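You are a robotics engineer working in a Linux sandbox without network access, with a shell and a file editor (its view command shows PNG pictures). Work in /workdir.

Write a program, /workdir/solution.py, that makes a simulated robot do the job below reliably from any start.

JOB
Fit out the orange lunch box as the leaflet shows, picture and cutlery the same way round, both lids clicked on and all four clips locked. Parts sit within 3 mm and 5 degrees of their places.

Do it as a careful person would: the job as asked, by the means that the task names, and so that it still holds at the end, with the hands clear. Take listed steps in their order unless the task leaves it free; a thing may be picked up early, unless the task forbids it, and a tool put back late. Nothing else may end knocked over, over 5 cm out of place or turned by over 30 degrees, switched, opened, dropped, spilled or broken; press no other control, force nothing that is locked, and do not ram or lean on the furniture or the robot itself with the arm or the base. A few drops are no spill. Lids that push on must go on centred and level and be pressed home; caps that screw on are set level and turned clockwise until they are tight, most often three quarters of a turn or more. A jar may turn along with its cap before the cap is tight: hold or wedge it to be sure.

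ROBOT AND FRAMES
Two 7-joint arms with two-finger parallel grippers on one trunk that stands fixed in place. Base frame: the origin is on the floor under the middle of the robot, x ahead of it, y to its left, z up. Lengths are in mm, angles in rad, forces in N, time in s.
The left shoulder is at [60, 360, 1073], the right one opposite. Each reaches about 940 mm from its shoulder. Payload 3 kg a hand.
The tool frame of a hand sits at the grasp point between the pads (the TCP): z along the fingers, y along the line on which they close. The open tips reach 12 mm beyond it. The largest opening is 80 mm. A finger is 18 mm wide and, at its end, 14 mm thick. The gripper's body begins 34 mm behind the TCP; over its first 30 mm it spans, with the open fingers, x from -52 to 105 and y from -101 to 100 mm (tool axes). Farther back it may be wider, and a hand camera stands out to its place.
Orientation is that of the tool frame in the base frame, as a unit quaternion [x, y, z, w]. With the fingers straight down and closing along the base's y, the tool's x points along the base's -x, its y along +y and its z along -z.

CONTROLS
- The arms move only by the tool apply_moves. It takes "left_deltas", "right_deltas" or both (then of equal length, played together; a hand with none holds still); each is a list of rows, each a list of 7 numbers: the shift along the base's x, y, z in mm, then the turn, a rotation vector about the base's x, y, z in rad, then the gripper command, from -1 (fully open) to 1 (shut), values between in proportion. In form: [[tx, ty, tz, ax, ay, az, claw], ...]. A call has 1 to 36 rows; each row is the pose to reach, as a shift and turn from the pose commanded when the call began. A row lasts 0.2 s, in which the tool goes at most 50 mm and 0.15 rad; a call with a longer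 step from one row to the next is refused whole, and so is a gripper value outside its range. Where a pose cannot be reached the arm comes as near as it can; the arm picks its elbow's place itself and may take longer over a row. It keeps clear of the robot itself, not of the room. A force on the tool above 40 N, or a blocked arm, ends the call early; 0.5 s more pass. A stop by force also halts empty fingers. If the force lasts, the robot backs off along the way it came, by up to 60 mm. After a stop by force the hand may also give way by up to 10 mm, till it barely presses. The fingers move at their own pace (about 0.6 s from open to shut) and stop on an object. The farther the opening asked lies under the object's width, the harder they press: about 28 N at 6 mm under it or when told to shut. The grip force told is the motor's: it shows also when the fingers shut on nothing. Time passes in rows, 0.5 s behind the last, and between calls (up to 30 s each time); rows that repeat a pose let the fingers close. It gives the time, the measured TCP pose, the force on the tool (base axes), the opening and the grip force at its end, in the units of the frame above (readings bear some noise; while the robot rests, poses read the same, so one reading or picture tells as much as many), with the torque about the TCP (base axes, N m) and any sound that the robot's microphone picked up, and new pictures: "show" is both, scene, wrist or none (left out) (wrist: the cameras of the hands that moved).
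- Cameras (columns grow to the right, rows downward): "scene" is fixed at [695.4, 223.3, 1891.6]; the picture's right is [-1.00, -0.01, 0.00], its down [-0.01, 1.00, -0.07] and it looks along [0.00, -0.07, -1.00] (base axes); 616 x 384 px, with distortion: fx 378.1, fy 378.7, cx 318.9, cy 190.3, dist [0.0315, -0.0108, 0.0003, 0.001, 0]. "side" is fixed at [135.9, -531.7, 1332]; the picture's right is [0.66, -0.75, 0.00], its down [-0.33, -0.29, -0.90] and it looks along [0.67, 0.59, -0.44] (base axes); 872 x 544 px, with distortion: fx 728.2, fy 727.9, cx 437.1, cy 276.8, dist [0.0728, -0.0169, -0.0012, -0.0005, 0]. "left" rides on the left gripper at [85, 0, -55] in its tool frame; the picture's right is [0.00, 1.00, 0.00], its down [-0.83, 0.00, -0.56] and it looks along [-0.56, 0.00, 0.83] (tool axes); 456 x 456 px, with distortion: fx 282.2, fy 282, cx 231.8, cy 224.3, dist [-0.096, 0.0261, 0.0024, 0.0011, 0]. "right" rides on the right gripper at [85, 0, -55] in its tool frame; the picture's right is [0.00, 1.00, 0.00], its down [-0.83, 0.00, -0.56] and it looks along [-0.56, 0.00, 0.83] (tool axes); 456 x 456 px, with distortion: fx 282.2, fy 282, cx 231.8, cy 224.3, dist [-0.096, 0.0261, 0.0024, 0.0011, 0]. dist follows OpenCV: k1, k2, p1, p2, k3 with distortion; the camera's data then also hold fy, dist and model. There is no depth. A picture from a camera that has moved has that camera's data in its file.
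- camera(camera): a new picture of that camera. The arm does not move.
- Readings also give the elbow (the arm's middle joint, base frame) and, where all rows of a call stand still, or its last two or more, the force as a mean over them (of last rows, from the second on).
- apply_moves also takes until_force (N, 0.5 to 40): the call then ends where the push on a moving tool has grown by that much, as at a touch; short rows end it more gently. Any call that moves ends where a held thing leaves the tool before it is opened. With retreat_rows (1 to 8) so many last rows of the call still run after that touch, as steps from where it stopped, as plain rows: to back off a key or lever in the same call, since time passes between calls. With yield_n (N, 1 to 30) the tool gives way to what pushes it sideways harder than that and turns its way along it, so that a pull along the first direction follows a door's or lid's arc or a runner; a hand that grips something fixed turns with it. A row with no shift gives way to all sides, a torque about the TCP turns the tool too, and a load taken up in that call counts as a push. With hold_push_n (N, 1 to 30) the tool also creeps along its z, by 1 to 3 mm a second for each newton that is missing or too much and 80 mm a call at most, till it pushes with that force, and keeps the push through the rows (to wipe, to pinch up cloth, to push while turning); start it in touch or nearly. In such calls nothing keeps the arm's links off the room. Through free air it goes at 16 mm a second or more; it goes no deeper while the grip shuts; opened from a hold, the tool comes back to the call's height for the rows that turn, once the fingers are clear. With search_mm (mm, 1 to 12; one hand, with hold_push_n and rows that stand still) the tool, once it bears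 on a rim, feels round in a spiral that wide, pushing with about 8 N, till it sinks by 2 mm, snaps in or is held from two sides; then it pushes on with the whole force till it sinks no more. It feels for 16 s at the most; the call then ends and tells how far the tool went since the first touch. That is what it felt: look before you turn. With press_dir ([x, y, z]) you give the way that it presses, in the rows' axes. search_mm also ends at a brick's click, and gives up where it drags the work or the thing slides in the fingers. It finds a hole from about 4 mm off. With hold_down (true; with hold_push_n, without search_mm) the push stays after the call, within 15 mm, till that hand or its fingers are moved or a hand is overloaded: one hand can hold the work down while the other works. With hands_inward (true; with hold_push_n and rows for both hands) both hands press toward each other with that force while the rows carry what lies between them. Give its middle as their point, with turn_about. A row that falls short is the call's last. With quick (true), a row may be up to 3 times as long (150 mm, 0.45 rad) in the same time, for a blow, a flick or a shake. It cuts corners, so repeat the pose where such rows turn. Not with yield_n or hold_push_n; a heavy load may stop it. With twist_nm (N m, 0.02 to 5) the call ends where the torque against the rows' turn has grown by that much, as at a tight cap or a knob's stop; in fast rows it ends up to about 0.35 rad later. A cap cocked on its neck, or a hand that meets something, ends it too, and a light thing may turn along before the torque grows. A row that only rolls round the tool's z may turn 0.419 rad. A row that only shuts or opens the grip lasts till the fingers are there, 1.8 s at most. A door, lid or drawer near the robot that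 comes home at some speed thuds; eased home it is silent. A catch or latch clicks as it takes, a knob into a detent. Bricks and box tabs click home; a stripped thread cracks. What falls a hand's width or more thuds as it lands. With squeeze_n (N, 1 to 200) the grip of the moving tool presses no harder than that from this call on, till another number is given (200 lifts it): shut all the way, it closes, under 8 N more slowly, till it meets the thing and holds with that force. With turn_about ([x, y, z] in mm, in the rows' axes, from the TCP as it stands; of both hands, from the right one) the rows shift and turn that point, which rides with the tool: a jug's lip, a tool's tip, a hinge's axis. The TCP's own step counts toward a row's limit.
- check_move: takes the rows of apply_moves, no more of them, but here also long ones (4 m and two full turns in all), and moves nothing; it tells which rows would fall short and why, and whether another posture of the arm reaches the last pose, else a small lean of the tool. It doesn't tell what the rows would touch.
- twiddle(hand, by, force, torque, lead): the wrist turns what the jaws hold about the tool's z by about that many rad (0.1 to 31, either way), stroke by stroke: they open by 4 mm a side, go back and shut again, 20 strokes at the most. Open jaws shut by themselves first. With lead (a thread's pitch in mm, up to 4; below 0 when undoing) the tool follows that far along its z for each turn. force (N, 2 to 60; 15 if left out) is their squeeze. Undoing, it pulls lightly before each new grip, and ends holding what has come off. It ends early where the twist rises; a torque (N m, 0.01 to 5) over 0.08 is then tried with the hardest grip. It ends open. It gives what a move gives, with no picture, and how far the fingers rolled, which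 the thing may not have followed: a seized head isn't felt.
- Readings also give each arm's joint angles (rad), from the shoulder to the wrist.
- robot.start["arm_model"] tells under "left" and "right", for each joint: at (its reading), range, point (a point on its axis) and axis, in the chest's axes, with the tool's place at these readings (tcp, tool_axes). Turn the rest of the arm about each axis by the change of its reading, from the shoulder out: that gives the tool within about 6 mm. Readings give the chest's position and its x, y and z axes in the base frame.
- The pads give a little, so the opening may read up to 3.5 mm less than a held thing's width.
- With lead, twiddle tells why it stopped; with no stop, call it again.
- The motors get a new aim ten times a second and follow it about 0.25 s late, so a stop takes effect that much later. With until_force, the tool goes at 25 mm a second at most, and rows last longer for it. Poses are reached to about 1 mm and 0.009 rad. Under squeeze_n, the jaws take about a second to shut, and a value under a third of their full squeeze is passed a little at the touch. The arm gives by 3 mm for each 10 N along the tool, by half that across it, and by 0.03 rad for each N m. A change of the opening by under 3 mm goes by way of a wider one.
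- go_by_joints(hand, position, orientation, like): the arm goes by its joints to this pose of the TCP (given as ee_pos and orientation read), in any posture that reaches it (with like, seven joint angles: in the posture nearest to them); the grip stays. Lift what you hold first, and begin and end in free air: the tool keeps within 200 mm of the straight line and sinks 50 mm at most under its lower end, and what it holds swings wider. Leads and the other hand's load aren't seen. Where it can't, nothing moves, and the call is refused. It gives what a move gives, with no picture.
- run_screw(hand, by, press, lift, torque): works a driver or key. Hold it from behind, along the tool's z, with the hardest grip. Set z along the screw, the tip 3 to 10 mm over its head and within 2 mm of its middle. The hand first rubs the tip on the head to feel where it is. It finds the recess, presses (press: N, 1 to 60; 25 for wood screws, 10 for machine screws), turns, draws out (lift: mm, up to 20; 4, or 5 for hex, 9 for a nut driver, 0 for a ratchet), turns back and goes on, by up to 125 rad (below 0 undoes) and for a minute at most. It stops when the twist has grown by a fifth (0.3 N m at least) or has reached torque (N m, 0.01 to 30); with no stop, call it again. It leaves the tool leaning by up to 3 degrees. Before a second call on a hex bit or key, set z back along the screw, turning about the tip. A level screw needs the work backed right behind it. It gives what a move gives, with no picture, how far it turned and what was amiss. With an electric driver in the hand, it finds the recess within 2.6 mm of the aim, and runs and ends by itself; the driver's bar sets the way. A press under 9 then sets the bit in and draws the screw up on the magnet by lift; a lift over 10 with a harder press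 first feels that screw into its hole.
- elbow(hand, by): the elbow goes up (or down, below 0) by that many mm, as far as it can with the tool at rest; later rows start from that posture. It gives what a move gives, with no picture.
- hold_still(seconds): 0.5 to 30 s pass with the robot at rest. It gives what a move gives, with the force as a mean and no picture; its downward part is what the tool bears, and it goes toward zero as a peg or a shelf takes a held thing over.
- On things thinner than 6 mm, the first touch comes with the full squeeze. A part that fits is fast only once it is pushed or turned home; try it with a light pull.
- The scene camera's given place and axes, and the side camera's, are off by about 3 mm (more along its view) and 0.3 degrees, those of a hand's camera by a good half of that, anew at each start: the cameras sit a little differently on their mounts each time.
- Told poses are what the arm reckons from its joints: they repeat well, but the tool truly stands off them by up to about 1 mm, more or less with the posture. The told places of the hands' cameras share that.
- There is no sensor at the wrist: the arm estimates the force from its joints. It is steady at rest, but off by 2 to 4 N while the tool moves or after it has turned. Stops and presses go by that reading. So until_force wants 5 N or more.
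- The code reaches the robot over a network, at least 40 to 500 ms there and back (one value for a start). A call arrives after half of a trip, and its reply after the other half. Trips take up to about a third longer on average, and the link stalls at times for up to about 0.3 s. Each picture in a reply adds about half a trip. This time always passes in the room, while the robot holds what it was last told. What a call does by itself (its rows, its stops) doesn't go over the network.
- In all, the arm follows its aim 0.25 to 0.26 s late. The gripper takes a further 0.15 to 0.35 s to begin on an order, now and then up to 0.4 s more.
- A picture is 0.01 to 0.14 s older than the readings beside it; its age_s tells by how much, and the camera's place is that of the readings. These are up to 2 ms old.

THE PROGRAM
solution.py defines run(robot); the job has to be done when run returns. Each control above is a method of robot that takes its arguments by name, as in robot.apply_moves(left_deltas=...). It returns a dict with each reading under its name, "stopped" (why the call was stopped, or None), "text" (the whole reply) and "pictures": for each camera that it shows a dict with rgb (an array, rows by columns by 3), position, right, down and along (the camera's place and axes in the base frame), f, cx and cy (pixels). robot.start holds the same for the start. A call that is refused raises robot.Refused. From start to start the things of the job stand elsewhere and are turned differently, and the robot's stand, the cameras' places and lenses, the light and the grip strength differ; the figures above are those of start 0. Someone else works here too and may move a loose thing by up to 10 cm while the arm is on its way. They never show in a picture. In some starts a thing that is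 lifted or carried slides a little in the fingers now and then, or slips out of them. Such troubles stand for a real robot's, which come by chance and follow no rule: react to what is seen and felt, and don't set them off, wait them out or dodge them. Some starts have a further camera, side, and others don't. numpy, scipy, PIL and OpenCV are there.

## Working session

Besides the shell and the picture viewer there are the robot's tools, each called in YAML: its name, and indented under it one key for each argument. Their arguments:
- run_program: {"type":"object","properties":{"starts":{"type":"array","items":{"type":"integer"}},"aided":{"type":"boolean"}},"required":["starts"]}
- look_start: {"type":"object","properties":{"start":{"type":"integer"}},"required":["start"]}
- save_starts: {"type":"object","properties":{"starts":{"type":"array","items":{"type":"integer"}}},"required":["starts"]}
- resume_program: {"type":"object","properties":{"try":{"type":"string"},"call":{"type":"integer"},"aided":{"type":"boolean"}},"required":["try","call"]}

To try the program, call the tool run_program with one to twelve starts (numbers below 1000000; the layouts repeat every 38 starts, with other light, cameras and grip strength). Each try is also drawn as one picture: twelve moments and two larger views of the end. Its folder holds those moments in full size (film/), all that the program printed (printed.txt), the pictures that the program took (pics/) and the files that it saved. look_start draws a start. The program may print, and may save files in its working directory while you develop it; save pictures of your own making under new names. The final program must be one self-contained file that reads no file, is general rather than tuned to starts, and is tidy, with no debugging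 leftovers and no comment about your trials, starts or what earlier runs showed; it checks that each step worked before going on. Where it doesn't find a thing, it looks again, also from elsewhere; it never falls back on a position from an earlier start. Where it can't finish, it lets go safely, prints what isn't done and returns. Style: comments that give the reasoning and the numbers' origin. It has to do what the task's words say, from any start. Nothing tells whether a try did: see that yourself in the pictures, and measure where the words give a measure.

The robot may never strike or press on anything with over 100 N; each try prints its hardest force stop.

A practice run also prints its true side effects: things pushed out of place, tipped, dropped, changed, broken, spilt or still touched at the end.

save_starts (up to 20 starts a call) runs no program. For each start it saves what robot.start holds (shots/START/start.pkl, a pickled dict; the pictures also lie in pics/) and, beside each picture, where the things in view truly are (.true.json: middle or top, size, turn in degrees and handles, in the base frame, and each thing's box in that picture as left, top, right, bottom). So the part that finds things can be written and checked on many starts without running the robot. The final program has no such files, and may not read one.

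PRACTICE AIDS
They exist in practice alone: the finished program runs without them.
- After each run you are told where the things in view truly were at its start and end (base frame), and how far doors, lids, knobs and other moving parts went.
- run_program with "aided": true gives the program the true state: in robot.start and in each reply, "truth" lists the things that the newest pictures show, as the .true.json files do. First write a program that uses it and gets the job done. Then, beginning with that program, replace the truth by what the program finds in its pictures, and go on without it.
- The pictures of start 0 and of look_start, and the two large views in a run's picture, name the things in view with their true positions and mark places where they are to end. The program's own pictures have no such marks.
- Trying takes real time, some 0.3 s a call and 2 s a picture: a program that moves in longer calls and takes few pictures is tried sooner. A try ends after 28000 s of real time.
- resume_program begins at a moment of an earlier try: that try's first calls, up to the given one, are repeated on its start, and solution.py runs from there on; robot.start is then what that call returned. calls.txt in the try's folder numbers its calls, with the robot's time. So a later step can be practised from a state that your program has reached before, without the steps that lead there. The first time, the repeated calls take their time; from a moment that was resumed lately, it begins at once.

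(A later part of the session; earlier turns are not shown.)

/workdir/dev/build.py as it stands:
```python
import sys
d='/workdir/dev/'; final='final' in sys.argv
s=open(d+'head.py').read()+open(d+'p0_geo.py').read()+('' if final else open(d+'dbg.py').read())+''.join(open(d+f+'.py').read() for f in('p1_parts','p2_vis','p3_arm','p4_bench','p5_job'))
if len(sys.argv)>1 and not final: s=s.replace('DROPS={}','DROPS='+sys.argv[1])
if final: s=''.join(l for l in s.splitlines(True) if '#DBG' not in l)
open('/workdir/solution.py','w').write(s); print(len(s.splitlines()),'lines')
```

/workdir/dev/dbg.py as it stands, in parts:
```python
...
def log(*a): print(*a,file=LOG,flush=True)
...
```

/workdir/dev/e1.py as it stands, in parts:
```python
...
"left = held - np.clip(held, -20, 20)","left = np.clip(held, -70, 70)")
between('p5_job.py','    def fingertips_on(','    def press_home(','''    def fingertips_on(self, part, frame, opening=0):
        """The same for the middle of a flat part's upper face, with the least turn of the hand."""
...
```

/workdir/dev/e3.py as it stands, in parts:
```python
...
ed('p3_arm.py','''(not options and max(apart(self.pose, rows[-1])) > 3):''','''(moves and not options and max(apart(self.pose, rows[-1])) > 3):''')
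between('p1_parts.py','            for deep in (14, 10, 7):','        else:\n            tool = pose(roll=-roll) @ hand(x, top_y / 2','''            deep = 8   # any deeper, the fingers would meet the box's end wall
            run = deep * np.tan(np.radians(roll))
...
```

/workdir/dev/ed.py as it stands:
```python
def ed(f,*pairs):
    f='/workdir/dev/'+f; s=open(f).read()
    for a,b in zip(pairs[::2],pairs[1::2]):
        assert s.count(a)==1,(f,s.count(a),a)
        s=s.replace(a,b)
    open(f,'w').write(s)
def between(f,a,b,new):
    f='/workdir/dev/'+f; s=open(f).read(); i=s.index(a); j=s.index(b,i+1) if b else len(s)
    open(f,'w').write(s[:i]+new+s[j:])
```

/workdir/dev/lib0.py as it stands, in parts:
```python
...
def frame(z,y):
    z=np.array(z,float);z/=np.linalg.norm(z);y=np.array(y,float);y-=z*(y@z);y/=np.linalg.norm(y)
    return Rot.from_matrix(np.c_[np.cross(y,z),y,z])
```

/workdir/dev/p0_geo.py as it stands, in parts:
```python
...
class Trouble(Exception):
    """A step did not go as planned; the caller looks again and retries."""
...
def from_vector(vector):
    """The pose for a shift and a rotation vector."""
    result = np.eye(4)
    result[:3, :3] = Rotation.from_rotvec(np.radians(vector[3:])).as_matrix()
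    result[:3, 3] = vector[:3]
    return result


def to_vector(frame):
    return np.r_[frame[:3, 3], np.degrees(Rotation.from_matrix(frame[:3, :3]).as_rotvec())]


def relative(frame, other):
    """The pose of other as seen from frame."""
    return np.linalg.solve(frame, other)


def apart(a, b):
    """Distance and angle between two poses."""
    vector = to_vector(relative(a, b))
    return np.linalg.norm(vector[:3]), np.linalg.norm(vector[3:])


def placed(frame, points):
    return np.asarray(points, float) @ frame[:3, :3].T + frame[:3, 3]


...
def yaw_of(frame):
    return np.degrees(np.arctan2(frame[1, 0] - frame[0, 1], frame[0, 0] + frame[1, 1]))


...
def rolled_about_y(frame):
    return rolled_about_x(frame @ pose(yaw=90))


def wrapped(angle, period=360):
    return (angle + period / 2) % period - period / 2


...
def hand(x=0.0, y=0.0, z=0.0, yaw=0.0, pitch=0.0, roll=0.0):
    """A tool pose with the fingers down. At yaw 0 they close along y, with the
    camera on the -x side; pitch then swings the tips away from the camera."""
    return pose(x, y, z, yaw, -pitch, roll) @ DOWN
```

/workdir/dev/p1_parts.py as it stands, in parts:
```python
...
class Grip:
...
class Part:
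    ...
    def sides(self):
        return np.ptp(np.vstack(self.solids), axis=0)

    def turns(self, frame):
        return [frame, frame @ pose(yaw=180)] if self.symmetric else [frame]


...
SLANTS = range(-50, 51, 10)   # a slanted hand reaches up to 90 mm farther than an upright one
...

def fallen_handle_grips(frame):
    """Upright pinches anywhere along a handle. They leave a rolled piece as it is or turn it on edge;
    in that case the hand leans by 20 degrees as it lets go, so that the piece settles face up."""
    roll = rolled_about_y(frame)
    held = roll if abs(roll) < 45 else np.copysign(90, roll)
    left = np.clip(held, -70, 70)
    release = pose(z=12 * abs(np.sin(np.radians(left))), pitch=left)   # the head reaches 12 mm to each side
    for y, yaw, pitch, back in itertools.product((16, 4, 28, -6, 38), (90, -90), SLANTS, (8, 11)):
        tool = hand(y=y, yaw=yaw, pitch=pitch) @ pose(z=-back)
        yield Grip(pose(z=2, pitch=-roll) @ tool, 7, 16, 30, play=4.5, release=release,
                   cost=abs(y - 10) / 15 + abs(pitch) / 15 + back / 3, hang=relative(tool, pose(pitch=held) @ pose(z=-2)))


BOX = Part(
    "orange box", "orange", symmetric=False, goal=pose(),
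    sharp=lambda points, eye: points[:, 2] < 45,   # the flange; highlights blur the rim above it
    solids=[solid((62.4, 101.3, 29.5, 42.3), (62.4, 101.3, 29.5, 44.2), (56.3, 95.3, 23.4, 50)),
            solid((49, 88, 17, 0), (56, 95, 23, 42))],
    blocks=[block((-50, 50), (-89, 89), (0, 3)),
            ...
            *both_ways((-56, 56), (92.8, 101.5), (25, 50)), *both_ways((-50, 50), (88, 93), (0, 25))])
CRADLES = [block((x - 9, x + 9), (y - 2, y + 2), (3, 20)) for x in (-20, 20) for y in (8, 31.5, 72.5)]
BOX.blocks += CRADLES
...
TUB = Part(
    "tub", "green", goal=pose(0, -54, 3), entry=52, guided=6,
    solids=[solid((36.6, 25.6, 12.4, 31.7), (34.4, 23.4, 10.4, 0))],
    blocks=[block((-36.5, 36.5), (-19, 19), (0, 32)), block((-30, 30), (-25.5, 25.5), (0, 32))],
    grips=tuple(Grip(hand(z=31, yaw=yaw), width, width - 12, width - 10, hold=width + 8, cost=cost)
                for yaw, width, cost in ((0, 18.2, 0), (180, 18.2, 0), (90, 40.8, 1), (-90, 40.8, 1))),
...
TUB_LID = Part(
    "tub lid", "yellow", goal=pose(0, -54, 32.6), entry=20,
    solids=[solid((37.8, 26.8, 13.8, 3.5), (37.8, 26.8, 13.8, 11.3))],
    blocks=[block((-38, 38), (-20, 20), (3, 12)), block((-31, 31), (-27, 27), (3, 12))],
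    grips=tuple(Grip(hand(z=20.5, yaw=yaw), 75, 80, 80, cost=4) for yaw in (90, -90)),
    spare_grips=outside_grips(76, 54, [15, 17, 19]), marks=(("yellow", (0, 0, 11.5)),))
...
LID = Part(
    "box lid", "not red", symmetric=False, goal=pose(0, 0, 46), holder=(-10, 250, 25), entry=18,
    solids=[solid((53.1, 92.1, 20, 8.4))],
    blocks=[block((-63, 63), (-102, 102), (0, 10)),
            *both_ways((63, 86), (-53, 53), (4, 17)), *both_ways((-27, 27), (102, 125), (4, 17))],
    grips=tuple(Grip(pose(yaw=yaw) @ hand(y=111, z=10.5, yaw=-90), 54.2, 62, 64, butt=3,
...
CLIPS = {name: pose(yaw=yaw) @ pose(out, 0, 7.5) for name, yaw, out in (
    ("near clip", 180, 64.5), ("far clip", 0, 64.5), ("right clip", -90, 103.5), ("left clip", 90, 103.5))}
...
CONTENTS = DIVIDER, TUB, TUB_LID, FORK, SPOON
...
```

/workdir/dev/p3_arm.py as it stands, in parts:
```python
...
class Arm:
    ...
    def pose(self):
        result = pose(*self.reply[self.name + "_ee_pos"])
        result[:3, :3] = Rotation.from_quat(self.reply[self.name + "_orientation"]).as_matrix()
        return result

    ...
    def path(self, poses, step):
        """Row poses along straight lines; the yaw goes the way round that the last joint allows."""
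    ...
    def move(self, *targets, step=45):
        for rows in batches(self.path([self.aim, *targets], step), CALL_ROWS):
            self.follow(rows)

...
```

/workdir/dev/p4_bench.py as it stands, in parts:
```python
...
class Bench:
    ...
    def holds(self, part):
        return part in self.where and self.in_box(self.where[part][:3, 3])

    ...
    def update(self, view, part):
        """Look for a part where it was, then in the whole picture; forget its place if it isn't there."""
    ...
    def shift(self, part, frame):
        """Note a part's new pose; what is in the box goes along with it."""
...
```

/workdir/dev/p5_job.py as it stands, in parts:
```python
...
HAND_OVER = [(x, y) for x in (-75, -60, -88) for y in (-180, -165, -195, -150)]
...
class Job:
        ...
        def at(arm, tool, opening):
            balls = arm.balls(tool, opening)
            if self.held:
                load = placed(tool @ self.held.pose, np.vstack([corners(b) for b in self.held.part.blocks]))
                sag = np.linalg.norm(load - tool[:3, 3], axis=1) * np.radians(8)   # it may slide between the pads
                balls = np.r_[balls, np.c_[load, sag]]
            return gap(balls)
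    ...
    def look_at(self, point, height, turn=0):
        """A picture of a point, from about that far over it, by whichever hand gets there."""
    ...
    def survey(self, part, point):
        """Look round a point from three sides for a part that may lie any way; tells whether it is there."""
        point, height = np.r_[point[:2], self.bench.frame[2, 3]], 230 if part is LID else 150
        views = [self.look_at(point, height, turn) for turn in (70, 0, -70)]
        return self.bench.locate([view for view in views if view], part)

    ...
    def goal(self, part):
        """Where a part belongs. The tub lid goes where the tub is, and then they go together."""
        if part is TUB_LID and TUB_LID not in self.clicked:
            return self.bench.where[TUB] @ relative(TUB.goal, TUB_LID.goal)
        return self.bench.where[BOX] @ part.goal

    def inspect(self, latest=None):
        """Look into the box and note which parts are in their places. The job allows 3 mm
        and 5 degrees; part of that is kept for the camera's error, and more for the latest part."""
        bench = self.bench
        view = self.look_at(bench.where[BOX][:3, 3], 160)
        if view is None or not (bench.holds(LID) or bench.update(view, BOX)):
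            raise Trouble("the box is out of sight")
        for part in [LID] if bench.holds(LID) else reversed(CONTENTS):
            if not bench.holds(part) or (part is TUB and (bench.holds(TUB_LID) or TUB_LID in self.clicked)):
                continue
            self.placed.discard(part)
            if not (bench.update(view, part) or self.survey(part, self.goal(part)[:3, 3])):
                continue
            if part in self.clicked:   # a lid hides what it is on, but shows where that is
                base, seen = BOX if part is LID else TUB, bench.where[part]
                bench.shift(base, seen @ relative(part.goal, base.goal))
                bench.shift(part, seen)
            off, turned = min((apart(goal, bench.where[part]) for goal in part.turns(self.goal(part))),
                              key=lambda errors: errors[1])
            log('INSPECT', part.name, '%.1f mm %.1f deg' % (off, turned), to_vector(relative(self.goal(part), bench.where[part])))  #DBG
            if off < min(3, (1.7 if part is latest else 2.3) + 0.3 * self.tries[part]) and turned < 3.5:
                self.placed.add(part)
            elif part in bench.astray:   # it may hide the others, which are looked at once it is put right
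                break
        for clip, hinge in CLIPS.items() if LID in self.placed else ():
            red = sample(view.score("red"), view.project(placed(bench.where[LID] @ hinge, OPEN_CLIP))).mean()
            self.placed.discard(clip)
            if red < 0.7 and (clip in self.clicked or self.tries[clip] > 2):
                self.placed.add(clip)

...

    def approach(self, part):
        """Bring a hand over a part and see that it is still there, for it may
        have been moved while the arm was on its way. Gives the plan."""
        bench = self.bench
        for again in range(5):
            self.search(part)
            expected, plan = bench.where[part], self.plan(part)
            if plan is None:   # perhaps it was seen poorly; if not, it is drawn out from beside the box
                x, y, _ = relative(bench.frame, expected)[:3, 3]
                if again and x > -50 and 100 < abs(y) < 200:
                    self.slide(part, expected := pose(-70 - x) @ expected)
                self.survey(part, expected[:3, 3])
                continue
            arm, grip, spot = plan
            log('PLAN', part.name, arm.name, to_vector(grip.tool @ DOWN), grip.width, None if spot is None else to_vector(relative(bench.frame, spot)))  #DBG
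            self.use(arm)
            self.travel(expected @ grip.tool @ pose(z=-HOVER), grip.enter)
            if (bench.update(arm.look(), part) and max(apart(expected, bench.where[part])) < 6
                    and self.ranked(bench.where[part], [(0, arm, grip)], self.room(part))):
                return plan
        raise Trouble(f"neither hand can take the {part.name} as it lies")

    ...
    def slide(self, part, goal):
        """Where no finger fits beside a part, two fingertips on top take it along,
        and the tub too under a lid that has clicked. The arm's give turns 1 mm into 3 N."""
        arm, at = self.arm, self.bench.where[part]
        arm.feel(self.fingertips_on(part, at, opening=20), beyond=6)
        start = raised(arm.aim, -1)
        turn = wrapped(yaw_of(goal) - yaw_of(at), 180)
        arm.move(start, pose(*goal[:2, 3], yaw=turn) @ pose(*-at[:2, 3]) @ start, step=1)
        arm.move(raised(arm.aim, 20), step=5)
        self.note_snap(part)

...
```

```bash
cd /workdir/dev && cat > e4.py <<'EOF'
from ed import *
between('p1_parts.py','def fallen_handle_grips(','BOX = Part(','''def fallen_handle_grips(frame):
    """Nearly upright pinches anywhere along a handle. They leave a rolled piece as it is or turn it
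    on edge, so the hand leans back by up to 20 degrees as it lets go: then the piece settles face up."""
    roll = rolled_about_y(frame)
    held = roll if abs(roll) < 45 else np.copysign(90, roll)
    back = np.clip(held, -20, 20)
    release = pose(z=0.55 * abs(back), pitch=held - back)   # room for the lower finger, which reaches 30 mm out
    for y, yaw, pitch, tilt, over in itertools.product((16, 4, 28, -6, 38), (90, -90), SLANTS, (0, 6, -6), (8, 11)):
        tool = pose(y=y, pitch=tilt) @ hand(yaw=yaw, pitch=pitch) @ pose(z=-over)
        yield Grip(pose(z=2, pitch=-roll) @ tool, 7, 16, 30, play=4.5, release=release,
                   cost=(abs(y - 10) + abs(pitch) + abs(tilt)) / 15 + over / 3,
                   hang=relative(tool, pose(pitch=held) @ pose(z=-2)))


''')
ed('p1_parts.py','(y - 2, y + 2), (3, 20))','(y - 2, y + 2), (3, 26))')
between('p5_job.py','    def inspect(','        for clip, hinge in CLIPS.items() if LID','''    def sits(self, part, fresh):
        """Whether a part that has just been seen is in its place. The job allows 3 mm and
        5 degrees; some of that is kept for the camera's error, and more while it is easy to redo."""
        bench, seen = self.bench, self.bench.where[part]
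        if part in self.clicked:   # a lid hides what it is on, but shows where that is
            base = BOX if part is LID else TUB
            bench.shift(base, seen @ relative(part.goal, base.goal))
            bench.shift(part, seen)
        off, turned = min((apart(goal, seen) for goal in part.turns(self.goal(part))), key=lambda errors: errors[1])
        log('INSPECT', part.name, '%.1f mm %.1f deg' % (off, turned), to_vector(relative(self.goal(part), bench.where[part])))  #DBG
        return off < min(3, (1.7 if fresh else 2.3) + 0.3 * self.tries[part]) and turned < 3.5

    def inspect(self, latest=None):
        """Look into the box and note which parts are in their places; in doubt, look from more sides."""
        bench = self.bench
        view = self.look_at(bench.where[BOX][:3, 3], 160)
        if view is None or not (bench.holds(LID) or bench.update(view, BOX)):
            raise Trouble("the box is out of sight")
        for part in [LID] if bench.holds(LID) else reversed(CONTENTS):
            if not bench.holds(part) or (part is TUB and (bench.holds(TUB_LID) or TUB_LID in self.clicked)):
                continue
            self.placed.discard(part)
            if (bench.update(view, part) and self.sits(part, part is latest)
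                    or self.survey(part, self.goal(part)[:3, 3]) and self.sits(part, part is latest)):
                self.placed.add(part)
            elif part in bench.astray:   # it may hide the others, which are looked at once it is put right
                break
''')
EOF
python3 e4.py; python3 build.py; cat cases.py; python3 - <<'EOF'
import sys; sys.path.insert(0,'/workdir/dev')
from mock import *
import pickle
np.set_printoptions(suppress=True,precision=0,linewidth=200)
C=pickle.load(open('/workdir/dev/cases.pkl','rb'))
for n,step,v in ((120,'fork',[-54.5, -121.7, 0.1, -2. , 4.9, 25.5]),(120,'spoon',[21. , 26.4, 22.4, 2.5, 19.5, 17.5]),(123,'fork',[-37.3, -51.9, 47.8, -2.5, -6.6, 0.6])):
    r,_,O,W,_=[c for c in C if c[0].endswith(str(n)) and c[1]=='fork'][0]; W=dict(W); W[step]=O@from_vector(np.array(v))
    C.append((f'053_start{n}',step,O,W,True))
pickle.dump(C,open('/workdir/dev/cases.pkl','wb'))
EOF
python3 pc.py fork spoon 2>&1 | sed 's/array//g; s/  */ /g' | cut -c1-200
```

```text
1529 lines
from tri import *
out=[]
for r,i,step,t in sum([drops(a) for a in ('044*','047*','046*115')],[]):
    if t is None: continue
    V,b,part,F=case(r,i,step,t)
    if F is not None:
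        b.triangulate=lambda *a:F; b.locate(V,part); out.append((r,step,b.frame,{p.name:w for p,w in b.where.items()},bool(b.astray)))
pickle.dump(out,open('cases.pkl','wb'))
047_start118 fork False [-107. -260. 0. 0. 0. -31.] -> ('right', ([-105., -256., 13., 0., -0., 59.]), 16, ([ -88., -150., 0., 0., 0., 0.])) 1s
047_start118 spoon True [ -37. -250. 11. -4. -0. 1.] -> ('right', ([ -37., -233., 23., -3., 3., 91.]), 18, ([ -88., -150., 0., 0., 0., 0.])) 1s
047_start119 fork True [-20. 26. 22. 5. -20. -29.] -> ('left', ([ -14., 39., 34., 10., 6., -118.]), 16, ([ -88., -195., 10., 0., 0., 0.])) 1s
047_start119 spoon True [ 3. -43. 45. 2. 0. 2.] -> ('left', ([ 2., -27., 59., 2., 2., -88.]), 18, None) 0s
047_start120 fork True [ -26. -101. -2. 94. 5. -98.] -> ('left', ([ -6., -130., 23., 2., 4., -53.]), 16, ([ -88., -195., 11., -36., 63., 52.])) 1s
047_start121 fork True [-20. 28. 21. -25. 3. -13.] -> ('left', ([ -16., 46., 26., -14., -11., -102.]), 16, ([ -88., -195., 0., 0., 0., 0.])) 1s
047_start121 spoon True [ 1. -72. 48. -6. 0. -1.] -> ('left', ([ 1., -55., 57., -5., -5., -91.]), 18, None) 0s
047_start122 fork True [-24. 29. 24. -21. 26. -17.] -> ('left', ([ -17., 57., 25., -12., -10., -102.]), 16, ([ -88., -195., 11., 0., 3., 0.])) 1s
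047_start122 spoon True [ -5. -109. 35. 55. 0. 0.] -> ('right', ([ -5., -104., 65., 43., -43., 83.]), 16, ([ -88., -195., 0., 0., 0., 0.])) 1s
047_start123 fork True [-36. -53. 47. -1. -18. 0.] -> ('left', ([-35., -49., 60., -6., 4., -90.]), 16, ([ -88., -195., 10., 0., 0., 90.])) 1s
047_start123 spoon True [ -30. -274. 5. 88. -156. 3.] -> None 1s
 left best gap -3.6 [ -68. -252. 11. -8. -30. -30.] at [ -54. -246. 7.] 4.0 spots 101 ['-26.5', '-29.3', '-3.3']
 right best gap -3.6 [ -68. -252. 11. -8. -30. -30.] at [ -54. -246. 7.] 4.0 spots 101 ['-26.5', '-29.3', '-3.3']
047_start124 fork True [-37. -54. 48. -1. -0. 1.] -> ('left', ([-37., -38., 61., -0., -0., -89.]), 18, None) 0s
047_start124 spoon True [ -18. -159. 12. -0. 0. -0.] -> ('left', ([ -18., -143., 22., -0., -0., -90.]), 18, None) 0s
047_start125 fork True [ -57. -256. 8. -42. -73. -35.] -> ('right', ([ -30., -231., 14., 1., -2., 40.]), 16, ([ -88., -150., 11., -36., -63., -52.])) 1s
047_start125 spoon True [ -52. -248. 8. 15. 19. -9.] -> ('right', ([ -47., -224., 24., 9., -11., 78.]), 16, ([ -88., -150., 11., 0., 1., 0.])) 1s
053_start120 fork True [ -54. -122. 0. -2. 5. 26.] -> None 1s
 left best gap -1.2 [ -53. -127. 13. 5. -4. -64.] at [ -75. -128. -1.] 0.0 spots 77 ['-1.8', '-1.8', '-1.8']
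 right best gap -1.2 [ -53. -127. 13. 5. -4. -64.] at [ -75. -128. -1.] 0.0 spots 77 ['-1.8', '-1.8', '-1.8']
053_start120 spoon True [21. 26. 22. 2. 19. 18.] -> ('left', ([ 14., 52., 35., 3., 5., -73.]), 16, ([ -88., -195., 10., 0., 0., 0.])) 1s
053_start123 fork True [-37. -52. 48. -2. -7. 1.] -> ('left', ([-38., -47., 61., -2., -2., -90.]), 16, ([ -88., -180., 4., 0., 0., 30.])) 1s
```

```bash
cd /workdir/dev && cat > e5.py <<'EOF'
from ed import *
ed('p5_job.py',
'''            if plan is None:   # perhaps it was seen poorly; if not, it is drawn out from beside the box
                x, y, _ = relative(bench.frame, expected)[:3, 3]
                if again and x > -50 and 100 < abs(y) < 200:
                    self.slide(part, expected := pose(-70 - x) @ expected)
                self.survey(part, expected[:3, 3])
''','''            if plan is None:   # perhaps it was only seen poorly
                if again:
                    self.draw_out(part)
                self.survey(part, bench.where[part][:3, 3])
''',
'''    def approach(self, part):''','''    def draw_out(self, part):
        """A flat part between the box and the divider's stand lies too low for the gripper's body
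        to pass over the rim. It is slid out of that gap toward the robot, then away from the box."""
        bench = self.bench
        x, y, _ = relative(bench.frame, bench.where[part])[:3, 3]
        if -180 < y < -100:
            shift = bench.frame[:3, :2] @ (HAND_OVER[0][0] - x, HAND_OVER[0][1] - y if x < -50 else 0)
            self.slide(part, pose(*shift) @ bench.where[part])

    def approach(self, part):''',
'''        turn = wrapped(yaw_of(goal) - yaw_of(at), 180)
        arm.move(start, pose(*goal[:2, 3], yaw=turn) @ pose(*-at[:2, 3]) @ start, step=1)
''','''        motion = pose(*goal[:2, 3], yaw=wrapped(yaw_of(goal) - yaw_of(at), 180)) @ pose(*-at[:2, 3])
        arm.move(start, motion @ start, step=1)
        self.bench.where[part] = motion @ at
''')
EOF
python3 e5.py; python3 build.py "{'divider':1,'tub lid':1,'fork':1,'spoon':1,'tries':3}"
```

```text
1538 lines
```

run_program:
  starts: [119,120,123,124,125,126]
  aided: true

```text
start 119: the program ran to its end; ended at 660 s after 352 calls; force stops 0; side effects: none; picture: runs/054_start119/film.png
truly, at the start (base frame, mm): lunch box divider middle [680.0, -25.0, 791.0], turned -90.0 degrees; pickle tub middle [749.0, -268.0, 781.0], turned -107.0 degrees; small spoon middle [647.0, -150.0, 784.0], turned -90.0 degrees; small fork middle [605.0, -150.0, 783.0], turned -90.0 degrees; pickle tub lid middle [647.0, -267.0, 772.0], turned 53.0 degrees; balloon lunch box lid middle [675.0, 385.0, 799.0], turned -90.0 degrees; purple lunch box left end clip middle [695.0, -480.0, 932.0], turned to -0.0 degrees (shut 0.0, open 110.0); purple lunch box near side clip middle [636.0, -583.0, 932.0], turned to -0.0 degrees (shut 0.0, open 110.0); purple lunch box lid middle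 [700.0, -580.0, 941.0], turned -87.0 degrees; purple lunch box middle [700.0, -580.0, 915.0], turned -87.0 degrees; orange lunch box right end clip middle [675.0, 272.0, 805.0], turned to 110.0 degrees (shut 0.0, open 110.0); orange lunch box middle [685.0, 135.0, 794.0], turned -90.0 degrees; lunch box work board middle [665.0, 135.0, 779.0], turned -90.0 degrees; purple lunch box far side clip middle [764.0, -577.0, 932.0], turned to -0.0 degrees (shut 0.0, open 110.0); orange lunch box near side clip middle [600.0, 385.0, 805.0], turned to 110.0 degrees (shut 0.0, open 110.0); lunch box leaflet middle [879.0, 149.0, 893.0], turned -90.0 degrees
truly, at the end (base frame, mm): lunch box divider middle [684.0, 116.0, 794.0], turned -91.0 degrees; pickle tub middle [682.0, 79.0, 788.0], turned -91.0 degrees; small spoon middle [705.0, 170.0, 792.0], turned -90.0 degrees; small fork middle [665.0, 172.0, 791.0], turned -90.0 degrees; pickle tub lid middle [683.0, 79.0, 807.0], turned 89.0 degrees; balloon lunch box lid middle [675.0, 385.0, 799.0], turned -90.0 degrees; purple lunch box near side clip middle [636.0, -583.0, 932.0], turned to -0.0 degrees (shut 0.0, open 110.0); orange lunch box near side clip middle [600.0, 385.0, 805.0], turned to 109.8 degrees (shut 0.0, open 110.0); purple lunch box left end clip middle [695.0, -480.0, 932.0], turned to -0.0 degrees (shut 0.0, open 110.0); purple lunch box lid middle [700.0, -580.0, 941.0], turned -87.0 degrees; orange lunch box left end clip middle [675.0, 498.0, 805.0], turned to 109.8 degrees (shut 0.0, open 110.0); purple lunch box middle [700.0, -580.0, 915.0], turned -87.0 degrees; orange lunch box right end clip middle [675.0, 272.0, 805.0], turned to 109.8 degrees (shut 0.0, open 110.0); purple lunch box far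 side clip middle [764.0, -577.0, 932.0], turned to -0.0 degrees (shut 0.0, open 110.0); orange lunch box far side clip middle [750.0, 385.0, 805.0], turned to 109.8 degrees (shut 0.0, open 110.0)
truly, parts that move: purple lunch box left end clip turns from 0 (shut) to 110 (open) degrees: -0 at the start, -0 to -0 on the way, -0 at the end; purple lunch box near side clip turns from 0 (shut) to 110 (open) degrees: -0 at the start, -0 to -0 on the way, -0 at the end; orange lunch box right end clip turns from 0 (shut) to 110 (open) degrees: 110 at the start, 109.8 to 110 on the way, 109.8 at the end; purple lunch box far side clip turns from 0 (shut) to 110 (open) degrees: -0 at the start, -0 to -0 on the way, -0 at the end; orange lunch box near side clip turns from 0 (shut) to 110 (open) degrees: 110 at the start, 109.8 to 110 on the way, 109.8 at the end; orange lunch box far side clip turns from 0 (shut) to 110 (open) degrees: 110 at the start, 109.8 to 110 on the way, 109.8 at the end; pink lunch box right end clip turns from 0 (shut) to 110 (open) degrees: -0 at the start, -0 to -0 on the way, -0 at the end; orange lunch box left end clip turns from 0 (shut) to 110 (open) degrees: 110 at the start, 109.8 to 110 on the way, 109.8 at the end
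TEST DROP
TEST DROP
the left arm did not get there: stopped in row 6 (left hand): the held thing left the tool; the commanded pose is now the measured one
TEST DROP
The lunch box is fitted out and locked.

start 120: the program ran to its end; ended at 660 s after 464 calls; force stops 1, the hardest at 40 N; side effects: none; picture: runs/054_start120/film.png
truly, at the start (base frame, mm): lunch box divider middle [680.0, -25.0, 791.0], turned -90.0 degrees; pickle tub middle [641.0, -327.0, 776.0], turned 84.0 degrees; small spoon middle [647.0, -150.0, 784.0], turned -90.0 degrees; small fork middle [605.0, -150.0, 783.0], turned -90.0 degrees; pickle tub lid middle [782.0, -117.0, 772.0], turned 4.0 degrees; balloon lunch box lid middle [675.0, 385.0, 799.0], turned -90.0 degrees; orange lunch box right end clip middle [675.0, 271.0, 805.0], turned to 110.0 degrees (shut 0.0, open 110.0); orange lunch box near side clip middle [600.0, 385.0, 805.0], turned to 110.0 degrees (shut 0.0, open 110.0); orange lunch box middle [685.0, 135.0, 794.0], turned -90.0 degrees; purple lunch box left end clip middle [695.0, -480.0, 932.0], turned to -0.0 degrees (shut 0.0, open 110.0); lunch box work board middle [665.0, 135.0, 779.0], turned -90.0 degrees; orange lunch box far side clip middle [750.0, 385.0, 805.0], turned to 110.0 degrees (shut 0.0, open 110.0); purple lunch box near side clip middle [635.0, -584.0, 932.0], turned to -0.0 degrees (shut 0.0, open 110.0); lunch box leaflet middle [879.0, 149.0, 893.0], turned -90.0 degrees; purple lunch box lid middle [700.0, -580.0, 941.0], turned -87.0 degrees; orange lunch box left end clip middle [675.0, 498.0, 805.0], turned to 110.0 degrees (shut 0.0, open 110.0)
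truly, at the end (base frame, mm): lunch box divider middle [686.0, 118.0, 794.0], turned -89.0 degrees; pickle tub middle [686.0, 82.0, 788.0], turned -88.0 degrees; small spoon middle [705.0, 173.0, 792.0], turned -89.0 degrees; small fork middle [665.0, 172.0, 791.0], turned -89.0 degrees; pickle tub lid middle [686.0, 82.0, 807.0], turned -89.0 degrees; balloon lunch box lid middle [675.0, 385.0, 799.0], turned -90.0 degrees; purple lunch box near side clip middle [635.0, -584.0, 932.0], turned to -0.0 degrees (shut 0.0, open 110.0); orange lunch box near side clip middle [600.0, 385.0, 805.0], turned to 109.8 degrees (shut 0.0, open 110.0); purple lunch box left end clip middle [695.0, -480.0, 932.0], turned to -0.0 degrees (shut 0.0, open 110.0); purple lunch box lid middle [700.0, -580.0, 941.0], turned -87.0 degrees; purple lunch box middle [700.0, -580.0, 915.0], turned -87.0 degrees; orange lunch box left end clip middle [675.0, 498.0, 805.0], turned to 109.8 degrees (shut 0.0, open 110.0); orange lunch box right end clip middle [675.0, 271.0, 805.0], turned to 109.8 degrees (shut 0.0, open 110.0); orange lunch box far side clip middle [750.0, 385.0, 805.0], turned to 109.8 degrees (shut 0.0, open 110.0)
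truly, parts that move: orange lunch box right end clip turns from 0 (shut) to 110 (open) degrees: 110 at the start, 109.8 to 110 on the way, 109.8 at the end; orange lunch box near side clip turns from 0 (shut) to 110 (open) degrees: 110 at the start, 109.8 to 110 on the way, 109.8 at the end; purple lunch box left end clip turns from 0 (shut) to 110 (open) degrees: -0 at the start, -0 to -0 on the way, -0 at the end; orange lunch box far side clip turns from 0 (shut) to 110 (open) degrees: 110 at the start, 109.8 to 110 on the way, 109.8 at the end; purple lunch box near side clip turns from 0 (shut) to 110 (open) degrees: -0 at the start, -0 to -0 on the way, -0 at the end; orange lunch box left end clip turns from 0 (shut) to 110 (open) degrees: 110 at the start, 109.8 to 110 on the way, 109.8 at the end; pink lunch box right end clip turns from 0 (shut) to 110 (open) degrees: -0 at the start, -0 to -0 on the way, -0 at the end; right bench cupboard door turns from 0 (shut) to 108 (open) degrees: 0 at the start, 0 to 0 on the way, 0 at the end
TEST DROP
TEST DROP
TEST DROP
the left arm did not get there: stopped in row 15 (left hand): the force on the tool passed its limit at 40 N (the readings are from after the stop); the commanded pose is now the measured one
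the left arm did not get there: stopped in row 6 (left hand): the held thing left the tool; the commanded pose is now the measured one
The lunch box is fitted out and locked.

start 123: the program ran to its end; ended at 1624 s after 757 calls; force stops 0; side effects: none; picture: runs/054_start123/film.png
truly, at the start (base frame, mm): lunch box divider middle [780.0, 25.0, 791.0], turned -90.0 degrees; pickle tub middle [864.0, -235.0, 776.0], turned 107.0 degrees; small spoon middle [747.0, -100.0, 784.0], turned -90.0 degrees; small fork middle [705.0, -100.0, 783.0], turned -90.0 degrees; pickle tub lid middle [848.0, -88.0, 775.0], turned -172.0 degrees; balloon lunch box lid middle [775.0, 435.0, 799.0], turned -90.0 degrees; purple lunch box left end clip middle [795.0, -430.0, 932.0], turned to -0.0 degrees (shut 0.0, open 110.0); purple lunch box near side clip middle [735.0, -534.0, 932.0], turned to -0.0 degrees (shut 0.0, open 110.0); orange lunch box near side clip middle [700.0, 435.0, 805.0], turned to 110.0 degrees (shut 0.0, open 110.0); orange lunch box right end clip middle [775.0, 321.0, 805.0], turned to 110.0 degrees (shut 0.0, open 110.0); purple lunch box lid middle [800.0, -530.0, 941.0], turned -87.0 degrees; lunch box work board middle [765.0, 185.0, 779.0], turned -90.0 degrees; orange lunch box middle [785.0, 185.0, 794.0], turned -90.0 degrees; purple lunch box middle [800.0, -530.0, 915.0], turned -87.0 degrees; purple lunch box far side clip middle [864.0, -527.0, 932.0], turned to -0.0 degrees (shut 0.0, open 110.0); orange lunch box far side clip middle [850.0, 435.0, 805.0], turned to 110.0 degrees (shut 0.0, open 110.0)
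truly, at the end (base frame, mm): lunch box divider middle [803.0, 187.0, 794.0], turned 66.0 degrees; pickle tub middle [787.0, 155.0, 788.0], turned -114.0 degrees; small spoon middle [747.0, -103.0, 784.0], turned -90.0 degrees; small fork middle [806.0, 246.0, 791.0], turned -114.0 degrees; pickle tub lid middle [788.0, 155.0, 807.0], turned -114.0 degrees; balloon lunch box lid middle [775.0, 435.0, 799.0], turned -90.0 degrees; purple lunch box near side clip middle [735.0, -534.0, 932.0], turned to -0.0 degrees (shut 0.0, open 110.0); orange lunch box near side clip middle [700.0, 435.0, 805.0], turned to 109.7 degrees (shut 0.0, open 110.0); purple lunch box left end clip middle [795.0, -430.0, 932.0], turned to -0.0 degrees (shut 0.0, open 110.0); purple lunch box lid middle [800.0, -530.0, 941.0], turned -87.0 degrees; purple lunch box middle [800.0, -530.0, 915.0], turned -87.0 degrees
truly, parts that move: purple lunch box left end clip turns from 0 (shut) to 110 (open) degrees: -0 at the start, -0 to -0 on the way, -0 at the end; purple lunch box near side clip turns from 0 (shut) to 110 (open) degrees: -0 at the start, -0 to -0 on the way, -0 at the end; orange lunch box near side clip turns from 0 (shut) to 110 (open) degrees: 110 at the start, 109.7 to 110 on the way, 109.7 at the end; orange lunch box right end clip turns from 0 (shut) to 110 (open) degrees: 110 at the start, 109.7 to 110 on the way, 109.7 at the end; purple lunch box far side clip turns from 0 (shut) to 110 (open) degrees: -0 at the start, -0 to -0 on the way, -0 at the end; orange lunch box far side clip turns from 0 (shut) to 110 (open) degrees: 110 at the start, 109.7 to 110 on the way, 109.7 at the end; orange lunch box left end clip turns from 0 (shut) to 110 (open) degrees: 110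 at the start, 109.7 to 110 on the way, 109.7 at the end; right bench cupboard door turns from 0 (shut) to 108 (open) degrees: 0 at the start, 0 to 0 on the way, 0 at the end
TEST DROP
neither hand can take the divider as it lies
TEST DROP
TEST DROP
neither hand can take the spoon as it lies
neither hand can take the spoon as it lies
neither hand can take the spoon as it lies
GAVE UP spoon
The lunch box is fitted out and locked.

start 124: the program ran to its end; ended at 794 s after 520 calls; force stops 0; side effects: none; picture: runs/054_start124/film.png
truly, at the start (base frame, mm): lunch box divider middle [680.0, -25.0, 791.0], turned -90.0 degrees; pickle tub middle [721.0, -100.0, 785.0], turned -90.0 degrees; small spoon middle [647.0, -150.0, 784.0], turned -90.0 degrees; small fork middle [605.0, -150.0, 783.0], turned -90.0 degrees; pickle tub lid middle [818.0, -152.0, 766.0], turned 62.0 degrees; balloon lunch box lid middle [675.0, 385.0, 799.0], turned -90.0 degrees; purple lunch box left end clip middle [695.0, -480.0, 932.0], turned to -0.0 degrees (shut 0.0, open 110.0); orange lunch box right end clip middle [675.0, 271.0, 805.0], turned to 110.0 degrees (shut 0.0, open 110.0); orange lunch box middle [685.0, 135.0, 794.0], turned -90.0 degrees; lunch box work board middle [665.0, 135.0, 779.0], turned -90.0 degrees; orange lunch box near side clip middle [600.0, 385.0, 805.0], turned to 110.0 degrees (shut 0.0, open 110.0); purple lunch box lid middle [700.0, -580.0, 941.0], turned -87.0 degrees; purple lunch box middle [700.0, -580.0, 915.0], turned -87.0 degrees; orange lunch box far side clip middle [750.0, 385.0, 805.0], turned to 110.0 degrees (shut 0.0, open 110.0); lunch box leaflet middle [879.0, 149.0, 893.0], turned -90.0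 degrees; orange lunch box left end clip middle [675.0, 498.0, 805.0], turned to 110.0 degrees (shut 0.0, open 110.0)
truly, at the end (base frame, mm): lunch box divider middle [690.0, 118.0, 794.0], turned -89.0 degrees; pickle tub middle [687.0, 81.0, 788.0], turned -89.0 degrees; small spoon middle [708.0, 173.0, 792.0], turned -90.0 degrees; small fork middle [668.0, 173.0, 791.0], turned -89.0 degrees; pickle tub lid middle [687.0, 81.0, 807.0], turned 90.0 degrees; balloon lunch box lid middle [677.0, 386.0, 799.0], turned -90.0 degrees; purple lunch box near side clip middle [635.0, -584.0, 932.0], turned to -0.0 degrees (shut 0.0, open 110.0); orange lunch box near side clip middle [602.0, 385.0, 805.0], turned to 109.9 degrees (shut 0.0, open 110.0); purple lunch box left end clip middle [695.0, -480.0, 932.0], turned to -0.0 degrees (shut 0.0, open 110.0); purple lunch box lid middle [700.0, -580.0, 941.0], turned -87.0 degrees; orange lunch box left end clip middle [676.0, 500.0, 805.0], turned to 109.9 degrees (shut 0.0, open 110.0); purple lunch box middle [700.0, -580.0, 915.0], turned -87.0 degrees; orange lunch box right end clip middle [678.0, 273.0, 805.0], turned to 109.9 degrees (shut 0.0, open 110.0); orange lunch box far side clip middle [751.0, 387.0, 805.0], turned to 109.9 degrees (shut 0.0, open 110.0)
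truly, parts that move: purple lunch box left end clip turns from 0 (shut) to 110 (open) degrees: -0 at the start, -0 to -0 on the way, -0 at the end; orange lunch box right end clip turns from 0 (shut) to 110 (open) degrees: 110 at the start, 109.9 to 110 on the way, 109.9 at the end; orange lunch box near side clip turns from 0 (shut) to 110 (open) degrees: 110 at the start, 109.9 to 110 on the way, 109.9 at the end; orange lunch box far side clip turns from 0 (shut) to 110 (open) degrees: 110 at the start, 109.9 to 110 on the way, 109.9 at the end; orange lunch box left end clip turns from 0 (shut) to 110 (open) degrees: 110 at the start, 109.9 to 110 on the way, 109.9 at the end; pink lunch box right end clip turns from 0 (shut) to 110 (open) degrees: -0 at the start, -0 to -0 on the way, -0 at the end; right bench cupboard door turns from 0 (shut) to 108 (open) degrees: 0 at the start, 0 to 0 on the way, 0 at the end; white basket handle turns from 0 (shut) to 180 (open) degrees: -0 at the start, -0 to -0 on the way, -0 at the end
TEST DROP
the right arm did not get there: stopped in row 6 (right hand): the held thing left the tool; the commanded pose is now the measured one
TEST DROP
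TEST DROP
The lunch box is fitted out and locked.

start 125: the program ran to its end; ended at 2337 s after 1303 calls; force stops 0; side effects: none; picture: runs/054_start125/film.png
truly, at the start (base frame, mm): lunch box divider middle [780.0, -25.0, 791.0], turned -90.0 degrees; pickle tub middle [821.0, -100.0, 785.0], turned -90.0 degrees; small spoon middle [747.0, -150.0, 784.0], turned -90.0 degrees; small fork middle [705.0, -150.0, 783.0], turned -90.0 degrees; pickle tub lid middle [876.0, -215.0, 774.0], turned 148.0 degrees; balloon lunch box lid middle [775.0, 385.0, 799.0], turned -90.0 degrees; orange lunch box right end clip middle [775.0, 271.0, 805.0], turned to 110.0 degrees (shut 0.0, open 110.0); orange lunch box near side clip middle [700.0, 385.0, 805.0], turned to 110.0 degrees (shut 0.0, open 110.0); orange lunch box middle [785.0, 135.0, 794.0], turned -90.0 degrees; lunch box work board middle [765.0, 135.0, 779.0], turned -90.0 degrees; orange lunch box far side clip middle [850.0, 385.0, 805.0], turned to 110.0 degrees (shut 0.0, open 110.0); purple lunch box near side clip middle [735.0, -584.0, 932.0], turned to -0.0 degrees (shut 0.0, open 110.0); lunch box leaflet middle [979.0, 149.0, 893.0], turned -90.0 degrees; orange lunch box left end clip middle [775.0, 498.0, 805.0], turned to 110.0 degrees (shut 0.0, open 110.0); purple lunch box lid middle [800.0, -580.0, 941.0], turned -87.0 degrees; purple lunch box middle [800.0, -580.0, 915.0], turned -87.0 degrees
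truly, at the end (base frame, mm): lunch box divider middle [785.0, 79.0, 787.0], turned -90.0 degrees; pickle tub middle [701.0, -37.0, 785.0], turned -26.0 degrees; small spoon middle [747.0, -150.0, 784.0], turned -90.0 degrees; small fork middle [705.0, -150.0, 783.0], turned -90.0 degrees; pickle tub lid middle [876.0, -216.0, 774.0], turned 148.0 degrees; balloon lunch box lid middle [775.0, 385.0, 799.0], turned -90.0 degrees; orange lunch box near side clip middle [700.0, 385.0, 805.0], turned to 109.9 degrees (shut 0.0, open 110.0); purple lunch box near side clip middle [735.0, -584.0, 932.0], turned to -0.0 degrees (shut 0.0, open 110.0); purple lunch box lid middle [800.0, -580.0, 941.0], turned -87.0 degrees; orange lunch box left end clip middle [775.0, 498.0, 805.0], turned to 109.9 degrees (shut 0.0, open 110.0); purple lunch box middle [800.0, -580.0, 915.0], turned -87.0 degrees
truly, parts that move: orange lunch box right end clip turns from 0 (shut) to 110 (open) degrees: 110 at the start, 109.9 to 110 on the way, 109.9 at the end; orange lunch box near side clip turns from 0 (shut) to 110 (open) degrees: 110 at the start, 109.9 to 110 on the way, 109.9 at the end; orange lunch box far side clip turns from 0 (shut) to 110 (open) degrees: 110 at the start, 109.9 to 110 on the way, 109.9 at the end; purple lunch box near side clip turns from 0 (shut) to 110 (open) degrees: -0 at the start, -0 to -0 on the way, -0 at the end; orange lunch box left end clip turns from 0 (shut) to 110 (open) degrees: 110 at the start, 109.9 to 110 on the way, 109.9 at the end; pink lunch box right end clip turns from 0 (shut) to 110 (open) degrees: -0 at the start, -0 to -0 on the way, -0 at the end; right bench cupboard door turns from 0 (shut) to 108 (open) degrees: 0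 at the start, 0 to 0 on the way, 0 at the end; purple lunch box left end clip turns from 0 (shut) to 110 (open) degrees: -0 at the start, -0 to -0 on the way, -0 at the end
TEST DROP
neither hand can take the divider as it lies
neither hand can take the divider as it lies
GAVE UP divider
the grip on the tub reads 0.0 mm instead of 50
the tub does not go in
neither hand can take the tub as it lies
GAVE UP tub
neither hand can take the tub lid as it lies
neither hand can take the tub lid as it lies
neither hand can take the tub lid as it lies
GAVE UP tub lid
neither hand can take the fork as it lies
neither hand can take the fork as it lies
neither hand can take the fork as it lies
GAVE UP fork
neither hand can take the spoon as it lies
neither hand can take the spoon as it lies
neither hand can take the spoon as it lies
GAVE UP spoon
The lunch box is fitted out and locked.

start 126: the program ran to its end; ended at 2774 s after 1651 calls; force stops 0; side effects: none; picture: runs/054_start126/film.png
truly, at the start (base frame, mm): lunch box divider middle [730.0, 25.0, 791.0], turned -90.0 degrees; pickle tub middle [716.0, -247.0, 776.0], turned -37.0 degrees; small spoon middle [697.0, -100.0, 784.0], turned -90.0 degrees; small fork middle [655.0, -100.0, 783.0], turned -90.0 degrees; pickle tub lid middle [791.0, -78.0, 775.0], turned 39.0 degrees; balloon lunch box lid middle [725.0, 435.0, 799.0], turned -90.0 degrees; orange lunch box right end clip middle [725.0, 322.0, 805.0], turned to 110.0 degrees (shut 0.0, open 110.0); purple lunch box left end clip middle [745.0, -430.0, 932.0], turned to -0.0 degrees (shut 0.0, open 110.0); orange lunch box near side clip middle [650.0, 435.0, 805.0], turned to 110.0 degrees (shut 0.0, open 110.0); purple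 lunch box near side clip middle [686.0, -533.0, 932.0], turned to -0.0 degrees (shut 0.0, open 110.0); orange lunch box middle [735.0, 185.0, 794.0], turned -90.0 degrees; lunch box work board middle [715.0, 185.0, 779.0], turned -90.0 degrees; orange lunch box far side clip middle [800.0, 435.0, 805.0], turned to 110.0 degrees (shut 0.0, open 110.0); purple lunch box lid middle [750.0, -530.0, 941.0], turned -87.0 degrees; orange lunch box left end clip middle [725.0, 548.0, 805.0], turned to 110.0 degrees (shut 0.0, open 110.0); purple lunch box middle [750.0, -530.0, 915.0], turned -87.0 degrees
truly, at the end (base frame, mm): lunch box divider middle [730.0, 64.0, 770.0], turned 55.0 degrees; pickle tub middle [665.0, -56.0, 806.0], turned 96.0 degrees; small spoon middle [669.0, 11.0, 805.0], turned -66.0 degrees; small fork middle [616.0, 31.0, 797.0], turned -80.0 degrees; pickle tub lid middle [665.0, -53.0, 825.0], turned 96.0 degrees; balloon lunch box lid middle [725.0, 435.0, 799.0], turned -90.0 degrees; purple lunch box near side clip middle [686.0, -533.0, 932.0], turned to -0.0 degrees (shut 0.0, open 110.0); orange lunch box near side clip middle [650.0, 435.0, 805.0], turned to 109.8 degrees (shut 0.0, open 110.0); purple lunch box left end clip middle [745.0, -430.0, 932.0], turned to -0.0 degrees (shut 0.0, open 110.0); purple lunch box lid middle [750.0, -530.0, 941.0], turned -87.0 degrees; purple lunch box middle [750.0, -530.0, 915.0], turned -87.0 degrees; orange lunch box left end clip middle [725.0, 548.0, 805.0], turned to 109.8 degrees (shut 0.0, open 110.0); orange lunch box right end clip middle [725.0, 322.0, 805.0], turned to 109.8 degrees (shut 0.0, open 110.0); purple lunch box far side clip middle [814.0, -527.0, 932.0], turned to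 -0.0 degrees (shut 0.0, open 110.0)
truly, parts that move: orange lunch box right end clip turns from 0 (shut) to 110 (open) degrees: 110 at the start, 109.8 to 110 on the way, 109.8 at the end; purple lunch box left end clip turns from 0 (shut) to 110 (open) degrees: -0 at the start, -0 to -0 on the way, -0 at the end; orange lunch box near side clip turns from 0 (shut) to 110 (open) degrees: 110 at the start, 109.8 to 110 on the way, 109.8 at the end; purple lunch box near side clip turns from 0 (shut) to 110 (open) degrees: -0 at the start, -0 to -0 on the way, -0 at the end; orange lunch box far side clip turns from 0 (shut) to 110 (open) degrees: 110 at the start, 109.8 to 110 on the way, 109.8 at the end; orange lunch box left end clip turns from 0 (shut) to 110 (open) degrees: 110 at the start, 109.8 to 110 on the way, 109.8 at the end; pink lunch box right end clip turns from 0 (shut) to 110 (open) degrees: -0 at the start, -0 to -0 on the way, -0 at the end; purple lunch box far side clip turns from 0 (shut) to 110 (open) degrees: -0 at the start, -0 to -0 on the way, -0 at the end
TEST DROP
neither hand can take the divider as it lies
neither hand can take the divider as it lies
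GAVE UP divider
TEST DROP
TEST DROP
the fingers met something over the fork
TEST DROP
the spoon doesn't sit in the hand as it should
the box is out of sight
the box is out of sight
the box is out of sight
Not done: spoon
```

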